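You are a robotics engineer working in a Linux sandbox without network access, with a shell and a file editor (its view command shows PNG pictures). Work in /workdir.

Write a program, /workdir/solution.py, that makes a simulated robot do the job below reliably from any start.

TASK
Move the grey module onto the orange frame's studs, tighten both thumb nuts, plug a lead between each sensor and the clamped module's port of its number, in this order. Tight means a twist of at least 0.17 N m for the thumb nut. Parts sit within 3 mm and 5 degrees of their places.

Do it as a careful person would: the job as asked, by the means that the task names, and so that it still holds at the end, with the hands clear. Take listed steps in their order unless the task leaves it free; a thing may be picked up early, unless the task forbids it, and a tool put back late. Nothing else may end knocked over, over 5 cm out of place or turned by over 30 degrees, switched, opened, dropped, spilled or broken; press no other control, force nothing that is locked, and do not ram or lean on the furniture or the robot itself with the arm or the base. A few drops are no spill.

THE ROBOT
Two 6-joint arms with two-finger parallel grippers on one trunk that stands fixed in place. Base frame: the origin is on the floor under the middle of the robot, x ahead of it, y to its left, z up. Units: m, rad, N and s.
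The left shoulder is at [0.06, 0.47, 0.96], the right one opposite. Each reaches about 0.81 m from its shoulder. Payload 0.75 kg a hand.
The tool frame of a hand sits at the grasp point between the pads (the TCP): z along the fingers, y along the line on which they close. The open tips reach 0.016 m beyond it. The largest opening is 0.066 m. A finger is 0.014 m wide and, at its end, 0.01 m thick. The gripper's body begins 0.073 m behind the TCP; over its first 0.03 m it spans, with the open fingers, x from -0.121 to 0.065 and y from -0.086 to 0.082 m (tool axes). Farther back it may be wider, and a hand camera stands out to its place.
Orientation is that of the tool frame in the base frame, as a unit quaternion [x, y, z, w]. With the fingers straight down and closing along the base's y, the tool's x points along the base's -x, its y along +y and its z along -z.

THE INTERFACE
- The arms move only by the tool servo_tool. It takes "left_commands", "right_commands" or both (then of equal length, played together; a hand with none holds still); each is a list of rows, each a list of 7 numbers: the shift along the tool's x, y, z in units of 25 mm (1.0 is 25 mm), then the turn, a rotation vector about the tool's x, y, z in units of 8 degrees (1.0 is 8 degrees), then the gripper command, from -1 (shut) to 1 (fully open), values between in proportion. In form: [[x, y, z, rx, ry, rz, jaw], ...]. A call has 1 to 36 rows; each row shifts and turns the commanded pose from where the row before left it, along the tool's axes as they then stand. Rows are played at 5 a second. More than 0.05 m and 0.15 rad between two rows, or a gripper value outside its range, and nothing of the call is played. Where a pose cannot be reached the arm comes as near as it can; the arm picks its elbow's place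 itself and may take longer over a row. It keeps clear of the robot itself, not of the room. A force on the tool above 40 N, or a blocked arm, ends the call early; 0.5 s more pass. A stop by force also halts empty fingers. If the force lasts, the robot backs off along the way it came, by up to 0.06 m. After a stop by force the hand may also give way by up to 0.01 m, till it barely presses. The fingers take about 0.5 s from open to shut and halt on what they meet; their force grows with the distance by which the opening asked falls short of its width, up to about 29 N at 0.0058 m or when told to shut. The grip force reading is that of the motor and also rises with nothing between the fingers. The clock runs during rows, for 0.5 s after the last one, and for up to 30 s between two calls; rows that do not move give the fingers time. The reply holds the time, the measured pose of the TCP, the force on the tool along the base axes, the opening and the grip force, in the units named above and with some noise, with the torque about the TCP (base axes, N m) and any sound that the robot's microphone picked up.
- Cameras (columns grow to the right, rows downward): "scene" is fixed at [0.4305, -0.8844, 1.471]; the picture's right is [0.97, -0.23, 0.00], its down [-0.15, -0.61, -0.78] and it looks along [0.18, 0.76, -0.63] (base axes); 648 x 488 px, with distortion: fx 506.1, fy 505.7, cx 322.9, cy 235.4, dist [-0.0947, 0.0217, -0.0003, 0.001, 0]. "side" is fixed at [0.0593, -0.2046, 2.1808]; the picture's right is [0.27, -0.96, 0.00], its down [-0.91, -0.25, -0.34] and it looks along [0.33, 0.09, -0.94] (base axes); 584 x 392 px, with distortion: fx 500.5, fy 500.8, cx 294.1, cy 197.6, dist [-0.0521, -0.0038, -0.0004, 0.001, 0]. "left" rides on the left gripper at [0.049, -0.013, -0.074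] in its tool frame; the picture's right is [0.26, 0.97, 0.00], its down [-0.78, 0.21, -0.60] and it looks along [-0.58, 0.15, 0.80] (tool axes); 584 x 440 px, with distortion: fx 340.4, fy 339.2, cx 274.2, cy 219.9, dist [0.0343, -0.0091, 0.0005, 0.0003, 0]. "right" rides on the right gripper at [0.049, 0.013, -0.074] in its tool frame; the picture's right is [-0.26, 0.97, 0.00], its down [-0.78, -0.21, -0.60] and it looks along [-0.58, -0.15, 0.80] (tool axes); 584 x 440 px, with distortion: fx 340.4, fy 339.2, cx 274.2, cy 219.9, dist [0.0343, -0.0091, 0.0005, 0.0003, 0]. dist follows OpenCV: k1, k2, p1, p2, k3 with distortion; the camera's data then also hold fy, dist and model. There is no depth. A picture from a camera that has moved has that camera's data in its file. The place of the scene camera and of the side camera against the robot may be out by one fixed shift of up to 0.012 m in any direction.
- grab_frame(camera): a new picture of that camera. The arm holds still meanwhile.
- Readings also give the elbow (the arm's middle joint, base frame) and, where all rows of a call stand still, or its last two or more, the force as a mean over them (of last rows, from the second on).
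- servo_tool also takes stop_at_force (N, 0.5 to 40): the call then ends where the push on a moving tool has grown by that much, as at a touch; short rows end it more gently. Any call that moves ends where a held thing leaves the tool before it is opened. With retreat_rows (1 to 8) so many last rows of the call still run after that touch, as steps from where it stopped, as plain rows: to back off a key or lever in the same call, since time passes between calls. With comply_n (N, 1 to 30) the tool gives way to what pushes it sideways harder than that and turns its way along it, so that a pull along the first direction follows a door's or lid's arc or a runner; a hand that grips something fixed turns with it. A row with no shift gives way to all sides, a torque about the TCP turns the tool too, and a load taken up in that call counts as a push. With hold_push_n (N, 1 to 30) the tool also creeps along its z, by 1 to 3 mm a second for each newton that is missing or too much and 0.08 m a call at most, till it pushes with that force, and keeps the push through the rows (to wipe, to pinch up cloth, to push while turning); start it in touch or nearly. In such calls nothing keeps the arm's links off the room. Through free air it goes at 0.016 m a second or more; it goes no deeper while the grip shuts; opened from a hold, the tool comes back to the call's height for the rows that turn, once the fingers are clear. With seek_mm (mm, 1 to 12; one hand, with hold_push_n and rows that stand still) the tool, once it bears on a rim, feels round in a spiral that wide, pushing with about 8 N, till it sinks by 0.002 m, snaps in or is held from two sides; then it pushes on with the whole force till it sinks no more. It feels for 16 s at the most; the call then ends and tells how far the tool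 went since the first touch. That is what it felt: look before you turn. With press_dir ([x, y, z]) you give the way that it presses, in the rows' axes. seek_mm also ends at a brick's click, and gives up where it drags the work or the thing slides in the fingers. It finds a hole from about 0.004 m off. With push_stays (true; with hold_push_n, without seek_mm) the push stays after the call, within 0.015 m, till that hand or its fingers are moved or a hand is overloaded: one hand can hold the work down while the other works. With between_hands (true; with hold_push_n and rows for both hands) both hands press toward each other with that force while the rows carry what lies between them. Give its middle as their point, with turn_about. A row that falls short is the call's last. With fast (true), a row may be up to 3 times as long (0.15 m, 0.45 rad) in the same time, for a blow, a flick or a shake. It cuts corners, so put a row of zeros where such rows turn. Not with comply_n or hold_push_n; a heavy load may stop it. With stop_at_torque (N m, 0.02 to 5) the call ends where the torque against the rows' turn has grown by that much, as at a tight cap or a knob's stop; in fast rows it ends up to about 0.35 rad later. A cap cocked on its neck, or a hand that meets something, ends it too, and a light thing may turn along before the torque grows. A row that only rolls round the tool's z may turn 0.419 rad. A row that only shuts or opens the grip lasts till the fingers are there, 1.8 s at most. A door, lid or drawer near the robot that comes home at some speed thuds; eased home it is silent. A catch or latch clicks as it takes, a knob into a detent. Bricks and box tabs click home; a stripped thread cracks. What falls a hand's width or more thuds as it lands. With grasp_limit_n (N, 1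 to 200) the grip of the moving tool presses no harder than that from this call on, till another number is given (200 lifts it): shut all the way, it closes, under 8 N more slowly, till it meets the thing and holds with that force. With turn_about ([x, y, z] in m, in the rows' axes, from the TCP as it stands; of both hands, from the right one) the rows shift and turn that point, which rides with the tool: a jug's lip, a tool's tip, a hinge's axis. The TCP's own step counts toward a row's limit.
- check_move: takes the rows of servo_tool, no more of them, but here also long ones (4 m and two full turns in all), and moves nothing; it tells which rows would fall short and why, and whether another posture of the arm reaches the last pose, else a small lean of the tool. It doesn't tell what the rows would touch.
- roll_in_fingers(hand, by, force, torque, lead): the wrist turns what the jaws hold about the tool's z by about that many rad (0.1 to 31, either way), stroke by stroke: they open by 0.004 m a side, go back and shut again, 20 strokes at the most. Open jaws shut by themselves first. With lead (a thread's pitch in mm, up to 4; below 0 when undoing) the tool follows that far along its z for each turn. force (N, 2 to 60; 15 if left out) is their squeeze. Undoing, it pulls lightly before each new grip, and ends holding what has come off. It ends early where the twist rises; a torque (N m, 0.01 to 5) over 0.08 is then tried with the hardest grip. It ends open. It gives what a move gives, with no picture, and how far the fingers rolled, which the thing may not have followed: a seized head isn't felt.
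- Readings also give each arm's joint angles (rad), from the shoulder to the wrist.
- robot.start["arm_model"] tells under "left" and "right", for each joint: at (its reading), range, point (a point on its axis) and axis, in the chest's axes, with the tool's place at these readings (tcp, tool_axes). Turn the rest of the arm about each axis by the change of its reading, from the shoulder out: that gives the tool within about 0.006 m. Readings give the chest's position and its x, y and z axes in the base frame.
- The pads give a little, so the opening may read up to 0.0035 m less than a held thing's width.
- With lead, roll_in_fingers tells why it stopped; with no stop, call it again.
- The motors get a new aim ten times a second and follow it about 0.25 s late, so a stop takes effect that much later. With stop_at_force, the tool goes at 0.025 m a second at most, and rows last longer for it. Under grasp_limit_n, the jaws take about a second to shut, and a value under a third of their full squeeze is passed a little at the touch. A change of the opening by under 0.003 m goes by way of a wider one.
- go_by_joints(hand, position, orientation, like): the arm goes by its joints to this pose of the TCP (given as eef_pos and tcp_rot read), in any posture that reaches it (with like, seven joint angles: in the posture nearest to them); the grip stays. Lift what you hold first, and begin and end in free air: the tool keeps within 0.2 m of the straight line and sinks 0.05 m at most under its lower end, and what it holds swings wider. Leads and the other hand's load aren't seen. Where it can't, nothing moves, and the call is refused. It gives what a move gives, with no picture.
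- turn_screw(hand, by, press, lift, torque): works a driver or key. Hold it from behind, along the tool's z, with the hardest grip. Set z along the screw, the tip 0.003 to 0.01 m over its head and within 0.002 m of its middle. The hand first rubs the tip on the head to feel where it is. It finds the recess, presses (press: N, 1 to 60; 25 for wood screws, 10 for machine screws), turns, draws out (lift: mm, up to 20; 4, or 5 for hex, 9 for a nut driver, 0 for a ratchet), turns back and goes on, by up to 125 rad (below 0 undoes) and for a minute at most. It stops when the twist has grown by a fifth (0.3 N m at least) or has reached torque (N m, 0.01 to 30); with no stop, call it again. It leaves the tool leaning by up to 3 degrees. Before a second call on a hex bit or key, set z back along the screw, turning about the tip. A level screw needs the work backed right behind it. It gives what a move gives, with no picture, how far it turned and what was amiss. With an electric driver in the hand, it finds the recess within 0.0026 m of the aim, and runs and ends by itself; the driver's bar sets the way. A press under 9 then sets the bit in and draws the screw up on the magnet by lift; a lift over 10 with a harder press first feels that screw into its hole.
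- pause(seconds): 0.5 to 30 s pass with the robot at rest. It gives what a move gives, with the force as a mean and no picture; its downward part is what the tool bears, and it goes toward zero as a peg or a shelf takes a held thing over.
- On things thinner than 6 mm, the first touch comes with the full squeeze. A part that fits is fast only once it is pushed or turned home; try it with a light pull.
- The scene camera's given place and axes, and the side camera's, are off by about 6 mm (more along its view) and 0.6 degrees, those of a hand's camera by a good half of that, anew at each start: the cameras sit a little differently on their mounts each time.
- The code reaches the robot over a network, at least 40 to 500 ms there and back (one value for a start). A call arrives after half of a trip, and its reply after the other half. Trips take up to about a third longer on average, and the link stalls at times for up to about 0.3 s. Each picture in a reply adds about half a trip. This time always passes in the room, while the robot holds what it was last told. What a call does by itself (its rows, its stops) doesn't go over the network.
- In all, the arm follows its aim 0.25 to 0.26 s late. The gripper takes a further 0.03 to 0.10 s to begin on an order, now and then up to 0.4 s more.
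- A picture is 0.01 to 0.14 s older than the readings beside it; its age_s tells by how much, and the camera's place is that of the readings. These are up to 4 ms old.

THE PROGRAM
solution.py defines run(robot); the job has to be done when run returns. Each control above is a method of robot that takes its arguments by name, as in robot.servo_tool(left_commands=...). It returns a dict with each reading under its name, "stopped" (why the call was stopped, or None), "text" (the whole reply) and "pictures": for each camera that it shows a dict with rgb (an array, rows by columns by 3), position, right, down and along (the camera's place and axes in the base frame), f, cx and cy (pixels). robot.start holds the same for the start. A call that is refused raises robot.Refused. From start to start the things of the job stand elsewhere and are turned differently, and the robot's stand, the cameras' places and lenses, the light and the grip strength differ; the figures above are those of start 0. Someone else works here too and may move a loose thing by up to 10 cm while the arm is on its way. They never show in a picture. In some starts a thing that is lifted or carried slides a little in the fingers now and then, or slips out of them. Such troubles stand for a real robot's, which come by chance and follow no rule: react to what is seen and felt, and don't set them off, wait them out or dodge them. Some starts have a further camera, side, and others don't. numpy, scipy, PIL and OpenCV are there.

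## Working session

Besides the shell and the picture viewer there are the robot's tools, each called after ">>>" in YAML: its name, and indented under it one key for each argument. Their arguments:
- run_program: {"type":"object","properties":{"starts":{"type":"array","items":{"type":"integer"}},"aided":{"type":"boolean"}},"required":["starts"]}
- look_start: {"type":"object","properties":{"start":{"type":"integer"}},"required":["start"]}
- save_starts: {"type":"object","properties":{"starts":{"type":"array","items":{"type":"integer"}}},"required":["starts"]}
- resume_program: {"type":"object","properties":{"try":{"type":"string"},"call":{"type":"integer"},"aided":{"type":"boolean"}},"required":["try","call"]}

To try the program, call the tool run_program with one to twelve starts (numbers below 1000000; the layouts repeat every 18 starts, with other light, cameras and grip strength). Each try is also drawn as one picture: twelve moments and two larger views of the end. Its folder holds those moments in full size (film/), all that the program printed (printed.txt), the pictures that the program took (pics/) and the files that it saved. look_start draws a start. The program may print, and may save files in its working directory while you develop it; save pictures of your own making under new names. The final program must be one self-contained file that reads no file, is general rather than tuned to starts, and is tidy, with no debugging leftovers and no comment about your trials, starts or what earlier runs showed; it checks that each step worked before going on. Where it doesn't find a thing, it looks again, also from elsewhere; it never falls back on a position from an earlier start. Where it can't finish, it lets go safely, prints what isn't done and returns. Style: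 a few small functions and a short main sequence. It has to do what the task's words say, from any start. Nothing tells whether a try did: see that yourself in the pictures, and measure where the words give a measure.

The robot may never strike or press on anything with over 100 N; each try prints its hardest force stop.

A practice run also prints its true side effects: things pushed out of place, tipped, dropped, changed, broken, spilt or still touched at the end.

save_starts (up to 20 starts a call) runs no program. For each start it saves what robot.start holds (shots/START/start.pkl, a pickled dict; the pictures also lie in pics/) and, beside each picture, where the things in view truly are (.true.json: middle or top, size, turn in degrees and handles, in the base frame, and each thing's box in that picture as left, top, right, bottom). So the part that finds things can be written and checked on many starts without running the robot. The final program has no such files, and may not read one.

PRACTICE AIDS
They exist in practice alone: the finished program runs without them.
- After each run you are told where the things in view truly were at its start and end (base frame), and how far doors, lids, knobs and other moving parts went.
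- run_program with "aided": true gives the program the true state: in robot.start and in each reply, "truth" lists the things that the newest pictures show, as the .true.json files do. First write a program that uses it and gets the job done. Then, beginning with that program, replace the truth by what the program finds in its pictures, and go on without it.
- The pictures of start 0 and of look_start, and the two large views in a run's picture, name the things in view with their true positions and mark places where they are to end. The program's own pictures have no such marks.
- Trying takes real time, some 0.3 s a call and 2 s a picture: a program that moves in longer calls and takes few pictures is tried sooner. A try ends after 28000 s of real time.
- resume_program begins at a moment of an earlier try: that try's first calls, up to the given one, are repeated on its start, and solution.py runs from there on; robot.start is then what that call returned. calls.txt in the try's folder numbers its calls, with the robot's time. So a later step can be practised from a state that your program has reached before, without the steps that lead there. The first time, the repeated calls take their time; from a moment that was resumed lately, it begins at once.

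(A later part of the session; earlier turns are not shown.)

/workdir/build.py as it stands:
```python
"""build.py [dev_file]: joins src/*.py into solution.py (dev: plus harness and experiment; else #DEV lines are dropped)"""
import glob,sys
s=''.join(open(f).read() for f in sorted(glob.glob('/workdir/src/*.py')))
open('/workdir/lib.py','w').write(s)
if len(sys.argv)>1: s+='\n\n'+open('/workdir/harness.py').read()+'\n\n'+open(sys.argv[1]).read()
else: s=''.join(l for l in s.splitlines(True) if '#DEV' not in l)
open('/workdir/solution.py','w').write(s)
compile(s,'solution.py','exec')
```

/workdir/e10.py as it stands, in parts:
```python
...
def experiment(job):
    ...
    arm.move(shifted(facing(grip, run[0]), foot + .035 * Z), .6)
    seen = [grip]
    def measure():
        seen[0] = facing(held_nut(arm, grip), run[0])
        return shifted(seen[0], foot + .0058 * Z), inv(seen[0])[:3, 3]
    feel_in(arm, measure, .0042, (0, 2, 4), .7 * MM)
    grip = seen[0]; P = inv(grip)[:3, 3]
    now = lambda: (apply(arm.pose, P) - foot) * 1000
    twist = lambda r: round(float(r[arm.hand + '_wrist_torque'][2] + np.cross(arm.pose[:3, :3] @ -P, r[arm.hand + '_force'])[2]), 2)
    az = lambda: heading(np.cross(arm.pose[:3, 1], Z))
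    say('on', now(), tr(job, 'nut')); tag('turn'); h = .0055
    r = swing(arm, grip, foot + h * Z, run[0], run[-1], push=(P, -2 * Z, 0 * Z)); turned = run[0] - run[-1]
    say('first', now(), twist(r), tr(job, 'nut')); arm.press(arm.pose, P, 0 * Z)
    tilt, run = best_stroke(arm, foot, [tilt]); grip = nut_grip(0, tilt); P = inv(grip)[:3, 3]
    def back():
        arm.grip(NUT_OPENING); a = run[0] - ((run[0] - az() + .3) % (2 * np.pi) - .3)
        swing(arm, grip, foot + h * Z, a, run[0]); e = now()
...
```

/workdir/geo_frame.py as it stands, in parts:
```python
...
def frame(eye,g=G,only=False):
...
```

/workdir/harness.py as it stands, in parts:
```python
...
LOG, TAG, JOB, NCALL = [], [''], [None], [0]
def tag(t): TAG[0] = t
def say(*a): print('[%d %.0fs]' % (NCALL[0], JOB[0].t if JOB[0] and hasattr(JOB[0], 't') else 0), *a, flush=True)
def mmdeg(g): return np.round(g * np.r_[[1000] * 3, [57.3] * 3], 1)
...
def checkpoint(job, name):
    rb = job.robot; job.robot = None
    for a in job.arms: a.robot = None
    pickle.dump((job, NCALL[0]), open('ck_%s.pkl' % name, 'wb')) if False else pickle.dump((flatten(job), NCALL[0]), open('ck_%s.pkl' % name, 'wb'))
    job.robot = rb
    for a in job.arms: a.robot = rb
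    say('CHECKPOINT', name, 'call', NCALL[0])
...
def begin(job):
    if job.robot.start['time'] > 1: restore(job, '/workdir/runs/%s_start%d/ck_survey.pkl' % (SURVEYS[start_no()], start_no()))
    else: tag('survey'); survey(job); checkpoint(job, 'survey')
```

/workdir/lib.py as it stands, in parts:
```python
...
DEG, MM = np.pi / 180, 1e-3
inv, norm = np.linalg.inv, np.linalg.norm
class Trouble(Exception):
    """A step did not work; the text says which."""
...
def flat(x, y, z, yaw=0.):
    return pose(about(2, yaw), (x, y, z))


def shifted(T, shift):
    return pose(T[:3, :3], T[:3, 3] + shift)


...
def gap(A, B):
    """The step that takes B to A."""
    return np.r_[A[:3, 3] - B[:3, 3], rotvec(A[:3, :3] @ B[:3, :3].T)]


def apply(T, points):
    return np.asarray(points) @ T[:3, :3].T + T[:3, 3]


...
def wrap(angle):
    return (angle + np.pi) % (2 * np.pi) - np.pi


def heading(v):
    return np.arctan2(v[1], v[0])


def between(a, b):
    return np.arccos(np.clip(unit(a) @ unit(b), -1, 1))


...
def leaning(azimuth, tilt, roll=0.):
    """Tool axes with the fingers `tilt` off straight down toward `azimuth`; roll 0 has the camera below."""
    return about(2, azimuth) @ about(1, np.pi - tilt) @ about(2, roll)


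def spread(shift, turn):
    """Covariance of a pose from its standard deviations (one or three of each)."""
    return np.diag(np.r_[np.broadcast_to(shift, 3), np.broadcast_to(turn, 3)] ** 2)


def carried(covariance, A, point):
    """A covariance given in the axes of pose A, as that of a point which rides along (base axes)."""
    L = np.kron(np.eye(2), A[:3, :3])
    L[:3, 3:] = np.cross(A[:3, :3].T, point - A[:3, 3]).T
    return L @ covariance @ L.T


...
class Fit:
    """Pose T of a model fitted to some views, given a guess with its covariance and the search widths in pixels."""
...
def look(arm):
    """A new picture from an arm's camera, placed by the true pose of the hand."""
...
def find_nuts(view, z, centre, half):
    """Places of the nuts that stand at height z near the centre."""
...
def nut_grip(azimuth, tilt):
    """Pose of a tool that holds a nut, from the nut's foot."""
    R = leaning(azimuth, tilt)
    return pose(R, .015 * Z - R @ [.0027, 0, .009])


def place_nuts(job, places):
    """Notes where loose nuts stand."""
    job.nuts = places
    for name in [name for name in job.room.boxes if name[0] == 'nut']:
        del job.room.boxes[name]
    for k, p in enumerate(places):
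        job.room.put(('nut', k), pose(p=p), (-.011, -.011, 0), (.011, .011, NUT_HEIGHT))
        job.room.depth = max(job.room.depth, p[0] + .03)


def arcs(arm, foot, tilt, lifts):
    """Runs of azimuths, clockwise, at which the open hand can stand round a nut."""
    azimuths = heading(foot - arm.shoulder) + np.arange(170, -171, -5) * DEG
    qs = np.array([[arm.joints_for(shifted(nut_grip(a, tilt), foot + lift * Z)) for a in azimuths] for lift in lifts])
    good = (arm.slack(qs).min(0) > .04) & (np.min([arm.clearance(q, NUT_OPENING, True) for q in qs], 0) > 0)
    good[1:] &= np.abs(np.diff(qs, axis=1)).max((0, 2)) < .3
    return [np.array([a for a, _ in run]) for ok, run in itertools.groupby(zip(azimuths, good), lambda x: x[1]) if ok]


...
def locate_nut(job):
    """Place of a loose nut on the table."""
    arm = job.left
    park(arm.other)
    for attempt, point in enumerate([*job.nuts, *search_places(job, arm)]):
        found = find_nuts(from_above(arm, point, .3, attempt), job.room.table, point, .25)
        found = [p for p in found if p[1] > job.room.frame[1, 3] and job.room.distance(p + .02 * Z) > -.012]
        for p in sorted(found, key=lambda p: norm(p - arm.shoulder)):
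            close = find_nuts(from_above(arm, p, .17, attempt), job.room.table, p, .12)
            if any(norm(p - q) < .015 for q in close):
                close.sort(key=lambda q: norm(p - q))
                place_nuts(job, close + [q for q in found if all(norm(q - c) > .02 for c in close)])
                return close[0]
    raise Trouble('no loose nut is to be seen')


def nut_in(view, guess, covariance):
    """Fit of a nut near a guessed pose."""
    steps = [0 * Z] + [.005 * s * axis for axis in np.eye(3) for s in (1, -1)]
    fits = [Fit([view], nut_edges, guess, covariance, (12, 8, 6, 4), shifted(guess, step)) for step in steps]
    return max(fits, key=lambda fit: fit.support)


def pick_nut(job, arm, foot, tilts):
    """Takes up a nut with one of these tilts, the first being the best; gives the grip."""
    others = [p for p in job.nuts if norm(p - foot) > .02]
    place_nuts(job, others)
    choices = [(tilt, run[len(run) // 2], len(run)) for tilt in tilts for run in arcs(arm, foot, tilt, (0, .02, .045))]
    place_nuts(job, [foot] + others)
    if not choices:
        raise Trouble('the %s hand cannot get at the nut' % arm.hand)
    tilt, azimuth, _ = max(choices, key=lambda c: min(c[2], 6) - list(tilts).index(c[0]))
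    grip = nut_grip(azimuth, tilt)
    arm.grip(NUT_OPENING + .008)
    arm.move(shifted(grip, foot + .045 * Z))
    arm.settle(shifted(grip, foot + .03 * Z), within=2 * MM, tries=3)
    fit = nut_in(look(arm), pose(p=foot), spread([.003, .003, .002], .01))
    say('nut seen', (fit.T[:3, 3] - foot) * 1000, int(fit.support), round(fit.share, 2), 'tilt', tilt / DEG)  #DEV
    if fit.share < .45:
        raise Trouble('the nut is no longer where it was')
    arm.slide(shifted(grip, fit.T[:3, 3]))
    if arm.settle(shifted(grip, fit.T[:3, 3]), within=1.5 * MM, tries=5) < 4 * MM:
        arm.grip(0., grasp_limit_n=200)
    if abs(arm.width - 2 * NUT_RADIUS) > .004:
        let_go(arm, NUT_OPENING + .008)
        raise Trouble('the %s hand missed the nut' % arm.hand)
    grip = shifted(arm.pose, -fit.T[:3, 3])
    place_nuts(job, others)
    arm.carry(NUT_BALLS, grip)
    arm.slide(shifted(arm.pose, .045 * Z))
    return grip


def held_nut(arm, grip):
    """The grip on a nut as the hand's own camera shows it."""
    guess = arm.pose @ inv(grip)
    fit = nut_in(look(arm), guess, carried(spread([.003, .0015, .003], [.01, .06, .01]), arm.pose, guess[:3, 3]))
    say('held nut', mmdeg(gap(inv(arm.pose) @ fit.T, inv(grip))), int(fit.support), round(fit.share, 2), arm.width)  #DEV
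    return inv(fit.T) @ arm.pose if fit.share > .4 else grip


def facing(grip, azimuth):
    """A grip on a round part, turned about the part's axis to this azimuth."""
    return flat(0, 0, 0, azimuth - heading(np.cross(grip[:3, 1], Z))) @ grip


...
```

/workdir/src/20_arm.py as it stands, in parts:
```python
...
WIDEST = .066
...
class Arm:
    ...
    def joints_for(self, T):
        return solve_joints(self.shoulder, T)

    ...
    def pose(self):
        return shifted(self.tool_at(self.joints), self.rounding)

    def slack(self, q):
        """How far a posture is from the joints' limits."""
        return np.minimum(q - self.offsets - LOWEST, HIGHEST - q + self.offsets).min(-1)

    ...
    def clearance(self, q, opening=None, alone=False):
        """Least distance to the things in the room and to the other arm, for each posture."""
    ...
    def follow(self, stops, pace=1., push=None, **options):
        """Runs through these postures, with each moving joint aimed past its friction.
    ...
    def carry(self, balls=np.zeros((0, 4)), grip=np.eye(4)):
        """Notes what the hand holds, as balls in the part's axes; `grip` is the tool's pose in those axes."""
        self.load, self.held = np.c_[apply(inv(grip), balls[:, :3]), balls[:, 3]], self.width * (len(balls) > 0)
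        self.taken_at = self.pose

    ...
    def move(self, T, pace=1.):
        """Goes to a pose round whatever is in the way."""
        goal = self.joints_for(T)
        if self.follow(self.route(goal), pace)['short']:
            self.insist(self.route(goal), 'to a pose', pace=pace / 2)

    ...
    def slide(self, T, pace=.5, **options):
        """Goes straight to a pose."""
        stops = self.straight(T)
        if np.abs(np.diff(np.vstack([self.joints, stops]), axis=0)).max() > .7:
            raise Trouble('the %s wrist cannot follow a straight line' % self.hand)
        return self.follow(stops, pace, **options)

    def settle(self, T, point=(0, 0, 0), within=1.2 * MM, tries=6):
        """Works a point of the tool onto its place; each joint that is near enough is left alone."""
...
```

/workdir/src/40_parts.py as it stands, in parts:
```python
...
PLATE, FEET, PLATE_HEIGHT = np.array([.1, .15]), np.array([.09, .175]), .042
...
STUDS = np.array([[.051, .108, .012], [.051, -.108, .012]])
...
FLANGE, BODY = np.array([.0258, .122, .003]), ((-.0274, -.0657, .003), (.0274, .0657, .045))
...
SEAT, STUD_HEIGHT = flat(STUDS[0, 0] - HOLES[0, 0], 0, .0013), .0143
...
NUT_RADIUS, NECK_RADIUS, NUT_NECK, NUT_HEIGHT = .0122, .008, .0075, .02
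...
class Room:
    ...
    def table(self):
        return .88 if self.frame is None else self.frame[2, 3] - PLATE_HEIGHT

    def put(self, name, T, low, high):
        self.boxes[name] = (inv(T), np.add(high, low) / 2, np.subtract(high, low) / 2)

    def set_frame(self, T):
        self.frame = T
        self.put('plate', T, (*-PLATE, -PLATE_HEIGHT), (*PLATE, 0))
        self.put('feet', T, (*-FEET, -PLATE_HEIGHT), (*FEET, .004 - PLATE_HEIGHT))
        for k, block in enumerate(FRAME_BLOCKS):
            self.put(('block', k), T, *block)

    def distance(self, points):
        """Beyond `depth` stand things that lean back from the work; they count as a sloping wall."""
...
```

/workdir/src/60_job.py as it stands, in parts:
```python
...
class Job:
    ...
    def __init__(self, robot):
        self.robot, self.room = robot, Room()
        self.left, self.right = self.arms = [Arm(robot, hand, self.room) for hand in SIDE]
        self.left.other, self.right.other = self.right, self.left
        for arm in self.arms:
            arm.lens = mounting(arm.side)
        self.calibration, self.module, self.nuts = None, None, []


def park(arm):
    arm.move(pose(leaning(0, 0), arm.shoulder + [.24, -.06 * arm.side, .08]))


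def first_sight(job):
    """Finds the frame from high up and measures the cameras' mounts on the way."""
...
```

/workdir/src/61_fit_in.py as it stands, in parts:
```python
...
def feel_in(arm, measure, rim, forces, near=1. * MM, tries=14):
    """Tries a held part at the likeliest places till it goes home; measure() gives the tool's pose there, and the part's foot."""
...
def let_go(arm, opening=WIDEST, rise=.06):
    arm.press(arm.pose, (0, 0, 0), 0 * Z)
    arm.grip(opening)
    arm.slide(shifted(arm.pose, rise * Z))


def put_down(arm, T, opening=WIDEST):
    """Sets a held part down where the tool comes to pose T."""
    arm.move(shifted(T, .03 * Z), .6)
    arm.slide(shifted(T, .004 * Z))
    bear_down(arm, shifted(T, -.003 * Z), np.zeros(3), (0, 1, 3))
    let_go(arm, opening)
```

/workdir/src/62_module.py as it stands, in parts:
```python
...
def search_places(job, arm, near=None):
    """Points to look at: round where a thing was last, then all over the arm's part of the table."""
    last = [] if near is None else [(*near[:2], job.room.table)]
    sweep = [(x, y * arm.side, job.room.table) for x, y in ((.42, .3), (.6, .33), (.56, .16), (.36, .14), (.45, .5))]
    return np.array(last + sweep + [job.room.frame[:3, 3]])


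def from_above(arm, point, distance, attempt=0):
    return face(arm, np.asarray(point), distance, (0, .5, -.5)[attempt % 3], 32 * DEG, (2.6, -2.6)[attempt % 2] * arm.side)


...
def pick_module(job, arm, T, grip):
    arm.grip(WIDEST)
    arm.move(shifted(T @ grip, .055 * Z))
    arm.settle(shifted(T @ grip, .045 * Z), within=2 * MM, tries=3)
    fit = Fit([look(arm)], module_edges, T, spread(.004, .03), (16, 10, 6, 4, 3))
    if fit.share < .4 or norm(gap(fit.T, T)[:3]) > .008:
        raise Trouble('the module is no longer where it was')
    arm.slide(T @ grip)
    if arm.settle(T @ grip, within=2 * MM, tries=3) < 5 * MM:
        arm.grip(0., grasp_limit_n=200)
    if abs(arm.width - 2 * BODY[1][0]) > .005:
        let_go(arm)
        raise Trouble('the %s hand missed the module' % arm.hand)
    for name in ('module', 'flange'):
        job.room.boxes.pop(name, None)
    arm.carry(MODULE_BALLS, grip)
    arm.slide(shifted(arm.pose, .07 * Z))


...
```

```bash
cd /workdir && cat > ed.py <<'E'
def sub(f,a,b):
    f='/workdir/'+f; s=open(f).read(); assert s.count(a)==1,(f,s.count(a),a); open(f,'w').write(s.replace(a,b))
E
python3 - <<'E'
from ed import sub
sub('src/62_module.py',"""        else:
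            let_go(arm)
        else:
""","""            let_go(arm)
        else:
""")
sub('src/60_job.py',"self.calibration, self.module, self.nuts = None, None, []","self.calibration, self.module, self.nuts, self.studs_tried = None, None, [], []")
E
cat > src/64_nuts.py <<'E'


# ---------------------------------------------------------------- the thumb nuts

NUT_BALLS, NUT_OPENING, THREAD, TWIST = np.array([[0, 0, .013, .012]]), .04, .006, .17
NUT_BOX, NUT_TILTS = ((-.011, -.011, 0), (.011, .011, NUT_HEIGHT)), np.array([0, 10, 20, 25, 30, 35, 40, 45]) * DEG


def nut_grip(azimuth, tilt):
    """Pose of a tool that holds a nut, from the nut's foot."""
    R = leaning(azimuth, tilt)
    return pose(R, .015 * Z - R @ [.0027, 0, .009])


def azimuth_of(T):
    return heading(np.cross(T[:3, 1], Z))


def facing(grip, azimuth):
    """A grip on a round part, turned about the part's axis to this azimuth."""
    return flat(0, 0, 0, azimuth - azimuth_of(grip)) @ grip


def place_nuts(job, places):
    """Notes where loose nuts stand."""
    job.nuts = places
    job.room.clear('nut')
    for k, p in enumerate(places):
        job.room.put(('nut', k), pose(p=p), *NUT_BOX)
        job.room.depth = max(job.room.depth, p[0] + .03)


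def arcs(arm, foot, tilt, lifts):
    """Runs of azimuths, clockwise, at which the open hand can stand round a nut."""
    azimuths = heading(foot - arm.shoulder) + np.arange(170, -171, -5) * DEG
    qs = np.array([[arm.joints_for(shifted(nut_grip(a, tilt), foot + lift * Z)) for a in azimuths] for lift in lifts])
    good = (arm.slack(qs).min(0) > .04) & (np.min([arm.clearance(q, NUT_OPENING, True) for q in qs], 0) > 0)
    good[1:] &= np.abs(np.diff(qs, axis=1)).max((0, 2)) < .3
    return [np.array([a for a, _ in run]) for ok, run in itertools.groupby(zip(azimuths, good), lambda x: x[1]) if ok]


def stroke(arm, foot, tilt):
    """Azimuths of the longest stroke that turns a nut with this tilt."""
    return max(arcs(arm, foot, tilt, (0, .012)), key=len, default=[])


def middle_spot(job):
    """A place on the table that both arms reach."""
    return np.array([job.room.frame[0, 3] - PLATE[0] - .04, 0, job.room.table])


def locate_nut(job, taker):
    """Place of a loose nut on the table."""
    points = [*job.nuts, *search_places(job, job.left), middle_spot(job), *search_places(job, job.right)]
    for attempt, point in enumerate(points):
        arm = taker if point[1] * taker.side > -.08 else taker.other
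        park(arm.other)
        found = find_nuts(from_above(arm, point, .3, attempt), job.room.table, point, .25)
        found = [p for p in found if job.room.distance(p + .02 * Z) > -.012]
        for p in sorted(found, key=lambda p: norm(p - taker.shoulder)):
            close = find_nuts(from_above(arm, p, .17, attempt), job.room.table, p, .12)
            if any(norm(p - q) < .015 for q in close):
                close.sort(key=lambda q: norm(p - q))
                place_nuts(job, close + [q for q in found if all(norm(q - c) > .02 for c in close)])
                return close[0]
    raise Trouble('no loose nut is to be seen')


def nut_in(view, guess, covariance):
    """Fit of a nut near a guessed pose."""
    steps = [0 * Z] + [.005 * s * axis for axis in np.eye(3) for s in (1, -1)]
    fits = [Fit([view], nut_edges, guess, covariance, (12, 8, 6, 4), shifted(guess, step)) for step in steps]
    return max(fits, key=lambda fit: fit.support)


def held_nut(arm, grip):
    """The grip on a nut as the hand's own camera shows it."""
    guess = arm.pose @ inv(grip)
    fit = nut_in(look(arm), guess, carried(spread([.003, .0015, .003], [.01, .06, .01]), arm.pose, guess[:3, 3]))
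    say('held nut', mmdeg(gap(inv(arm.pose) @ fit.T, inv(grip))), int(fit.support), round(fit.share, 2), arm.width)  #DEV
    return inv(fit.T) @ arm.pose if fit.share > .4 else grip


def nut_approach(job, arm, tilts):
    """A grip on the first of the loose nuts with one of these tilts, the first being the best; or None."""
    foot, others = job.nuts[0], job.nuts[1:]
    place_nuts(job, others)
    choices = [(min(len(run), 6) - k, nut_grip(run[len(run) // 2], tilt))
               for k, tilt in enumerate(tilts) for run in arcs(arm, foot, tilt, (0, .02, .045))]
    place_nuts(job, [foot] + others)
    return max(choices, key=lambda choice: choice[0])[1] if choices else None


def pick_nut(job, arm, grip):
    """Takes up the first of the loose nuts; gives the grip as it came out."""
    if grip is None:
        raise Trouble('the %s hand cannot get at the nut' % arm.hand)
    foot = job.nuts[0]
    park(arm.other)
    arm.grip(NUT_OPENING + .008)
    arm.move(shifted(grip, foot + .045 * Z))
    arm.settle(shifted(grip, foot + .03 * Z), within=2 * MM, tries=3)
    fit = nut_in(look(arm), pose(p=foot), spread([.003, .003, .002], .01))
    say('nut seen', (fit.T[:3, 3] - foot) * 1000, int(fit.support), round(fit.share, 2), 'tilt', round(between(grip[:3, 2], -Z) / DEG))  #DEV
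    if fit.share < .45:
        raise Trouble('the nut is no longer where it was')
    arm.slide(shifted(grip, fit.T[:3, 3]))
    if arm.settle(shifted(grip, fit.T[:3, 3]), within=1.5 * MM, tries=5) < 4 * MM:
        arm.grip(0., grasp_limit_n=200)
    if abs(arm.width - 2 * NUT_RADIUS) > .004:
        raise Trouble('the %s hand missed the nut' % arm.hand)
    grip = shifted(arm.pose, -fit.T[:3, 3])
    arm.carry(NUT_BALLS, grip)
    arm.slide(shifted(arm.pose, .03 * Z))
    place_nuts(job, job.nuts[1:])
    return held_nut(arm, grip)


def pass_nut(job, arm):
    """Carries a nut to where the other arm can take it."""
    spot = middle_spot(job)
    grip = pick_nut(job, arm, nut_approach(job, arm, [tilt for tilt in NUT_TILTS if len(stroke(arm, spot, tilt)) > 3]))
    run = stroke(arm, spot, between(grip[:3, 2], -Z))
    if not len(run):
        raise Trouble('the %s hand cannot pass the nut on' % arm.hand)
    nearest = run[np.abs(wrap(run - azimuth_of(arm.pose))).argmin()]
    put_down(arm, shifted(facing(grip, nearest), spot), NUT_OPENING)
    place_nuts(job, [spot] + job.nuts)


def swing(arm, grip, foot, to, push=None, **options):
    """Turns the hand round a nut to an azimuth; gives the angle turned clockwise, and whether it was stopped."""
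    def azimuth():
        ahead = heading(foot - arm.shoulder)
        return ahead + wrap(azimuth_of(arm.pose) - ahead)

    start = azimuth()
    stops = [arm.joints_for(shifted(facing(grip, a), foot)) for a in np.linspace(start, to, 2 + int(abs(to - start) / .13))]
    reply = arm.follow(stops[1:], 1.6, None if push is None else (inv(grip)[:3, 3], -push * Z, 0 * Z), **options)
    if push is not None: say('   swing', round((start - azimuth()) / DEG), (apply(arm.pose, inv(grip)[:3, 3]) - foot) * 1000, reply[arm.hand + '_wrist_torque'][2], arm.width, [(t['centre'][2], t['yaw']) for t in JOB[0].truth or [] if 'nut' in t['name'] and norm(t['centre'] - foot) < .03])  #DEV
    return start - azimuth(), reply['short']


def stud_foot(job, arm):
    """Where a tight nut stands on the stud of this arm's side."""
    return apply(job.room.frame, STUDS[job.arms.index(arm)] * [1, 1, 0] + (SEAT[2, 3] + FLANGE[2]) * Z)


def nut_height(view, foot):
    """How high a nut stands on its stud, or None if there is none."""
    fit = nut_in(view, pose(p=foot + THREAD / 2 * Z), spread([.0015, .0015, .003], .01))
    off = fit.T[:3, 3] - foot
    say('   on stud', off * 1000, int(fit.support), round(fit.share, 2), [(t['centre'][2], t['yaw']) for t in JOB[0].truth or [] if 'nut' in t['name'] and norm(t['centre'] - foot) < .03])  #DEV
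    return off[2] if fit.share > .55 and fit.support > 20 and norm(off[:2]) < .004 else None


def start_nut(job, arm, tilts):
    """Sets a loose nut on this arm's stud and gives it its first turn."""
    foot = stud_foot(job, arm)
    locate_nut(job, arm)
    if nut_approach(job, arm, tilts) is None:
        pass_nut(job, arm.other)
        locate_nut(job, arm)
    grips = [pick_nut(job, arm, nut_approach(job, arm, tilts))]
    run = stroke(arm, foot, between(grips[0][:3, 2], -Z))
    if len(run) < 4:
        raise Trouble('the nut sits askew in the %s hand' % arm.hand)

    def measure():
        grips.append(facing(held_nut(arm, grips[-1]), run[0]))
        return shifted(grips[-1], foot + THREAD * Z), inv(grips[-1])[:3, 3]

    arm.move(shifted(facing(grips[0], run[0]), foot + .035 * Z), .6)
    feel_in(arm, measure, STUD_HEIGHT - SEAT[2, 3] - FLANGE[2] - THREAD, (0, 2, 4), .5 * MM)
    job.studs_tried.append(arm.hand)
    arm.carry()
    swing(arm, grips[-1], foot + THREAD * Z, run[:19][-1], push=2)
    let_go(arm, NUT_OPENING, .03)


def tighten_nut(job, arm, tilt):
    """Turns a nut down stroke by stroke; it is tight when a new stroke meets the twist at once."""
    foot = stud_foot(job, arm)
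    run, grip, height, lowest, idle = stroke(arm, foot, tilt), nut_grip(0, tilt), THREAD, np.inf, 0
    arm.grip(NUT_OPENING)
    arm.move(shifted(facing(grip, run[0]), foot + .03 * Z))
    arm.slide(shifted(facing(grip, run[0]), foot + height * Z))
    while idle < 5 * np.pi:
        seen = nut_height(look(arm), foot)
        if seen is None:
            raise Trouble('no nut stands on the %s stud' % arm.hand)
        height = np.clip((height + seen) / 2, 0, THREAD)
        at = foot + height * Z
        if arm.settle(shifted(facing(grip, run[0]), at), inv(grip)[:3, 3], 2.5 * MM) > 4 * MM:
            raise Trouble('the %s hand does not get round the nut' % arm.hand)
        arm.grip(0., grasp_limit_n=200)
        turned, stopped = swing(arm, grip, at, run[-1], push=0, stop_at_torque=TWIST)
        if stopped and turned < 35 * DEG and seen < THREAD / 2 and abs(arm.width - 2 * NUT_RADIUS) < .004:
            swing(arm, grip, at, max(run[0] - turned - 35 * DEG, run[-1]), push=0)
            arm.grip(NUT_OPENING); nut_height(look(arm), foot)  #DEV
            return let_go(arm, NUT_OPENING)
        arm.grip(NUT_OPENING)
        swing(arm, grip, at, run[0])
        idle, lowest = (0, seen) if seen < lowest - .5 * MM else (idle + max(turned, 1), lowest)
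    raise Trouble('the %s nut does not run down' % arm.hand)


def fit_nut(job, arm):
    foot = stud_foot(job, arm)
    lengths = {tilt: len(stroke(arm, foot, tilt)) for tilt in NUT_TILTS}
    tilts = sorted((tilt for tilt in NUT_TILTS if lengths[tilt] > 6), key=lengths.get, reverse=True)
    if not tilts:
        raise Trouble('the %s stud is out of reach' % arm.hand)
    if arm.hand not in job.studs_tried or nut_height(from_above(arm, foot, .17), foot) is None:
        start_nut(job, arm, tilts)
    tighten_nut(job, arm, tilts[0])
    job.room.put(('stud', arm.hand), pose(p=foot), *NUT_BOX)
E
cat > src/90_main.py <<'E'


# ---------------------------------------------------------------- the main sequence


def free_hands(job):
    """Puts back whatever the hands hold, and takes them out of the work."""
    for arm in job.arms:
        try:
            if arm.held:
                put_down(arm, arm.taken_at, min(arm.width + .02, WIDEST))
            else:
                let_go(arm, np.clip(arm.width + .016, arm.opening, WIDEST), .05)
        except Trouble as trouble:
            print('letting go: %s' % trouble)


def persist(step, job, *arguments, tries=5):
    """Does a step, and begins it anew when it goes wrong."""
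    for left in range(tries - 1, -1, -1):
        try:
            return step(job, *arguments)
        except Trouble as trouble:
            print('%s: %s' % (step.__name__, trouble))
            free_hands(job)
            if not left:
                raise
E
python3 - <<'E'
from ed import sub
sub('src/40_parts.py',"    def set_frame(self, T):","    def clear(self, kind):\n        self.boxes = {name: box for name, box in self.boxes.items() if name[0] != kind}\n\n    def set_frame(self, T):")
sub('src/62_module.py',"""        let_go(arm)
        raise Trouble('the %s hand missed the module'""","""        raise Trouble('the %s hand missed the module'""")
sub('src/60_job.py',"""def park(arm):
    arm.move(pose(leaning(0, 0), arm.shoulder + [.24, -.06 * arm.side, .08]))
""","""def park(arm):
    T = pose(leaning(0, 0), arm.shoulder + [.24, -.06 * arm.side, .08])
    if np.abs(arm.joints_for(T) - arm.joints).max() > .1:
        arm.move(T)
""")
E
cat > e11.py <<'E'
def experiment(job):
    begin(job); tag('module'); persist(mount_module, job)
    for arm in job.arms:
        tag('nut ' + arm.hand); persist(fit_nut, job, arm); say('NUT DONE', arm.hand)
    for arm in job.arms: park(arm)
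    checkpoint(job, 'nuts')
    tag('table')
    for k, point in enumerate(search_places(job, job.right)[:5]): from_above(job.right, point, .27, k)
E
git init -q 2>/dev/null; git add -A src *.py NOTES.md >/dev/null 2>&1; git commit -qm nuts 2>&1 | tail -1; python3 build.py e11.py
```

```text
bash: line 389: git: command not found
```

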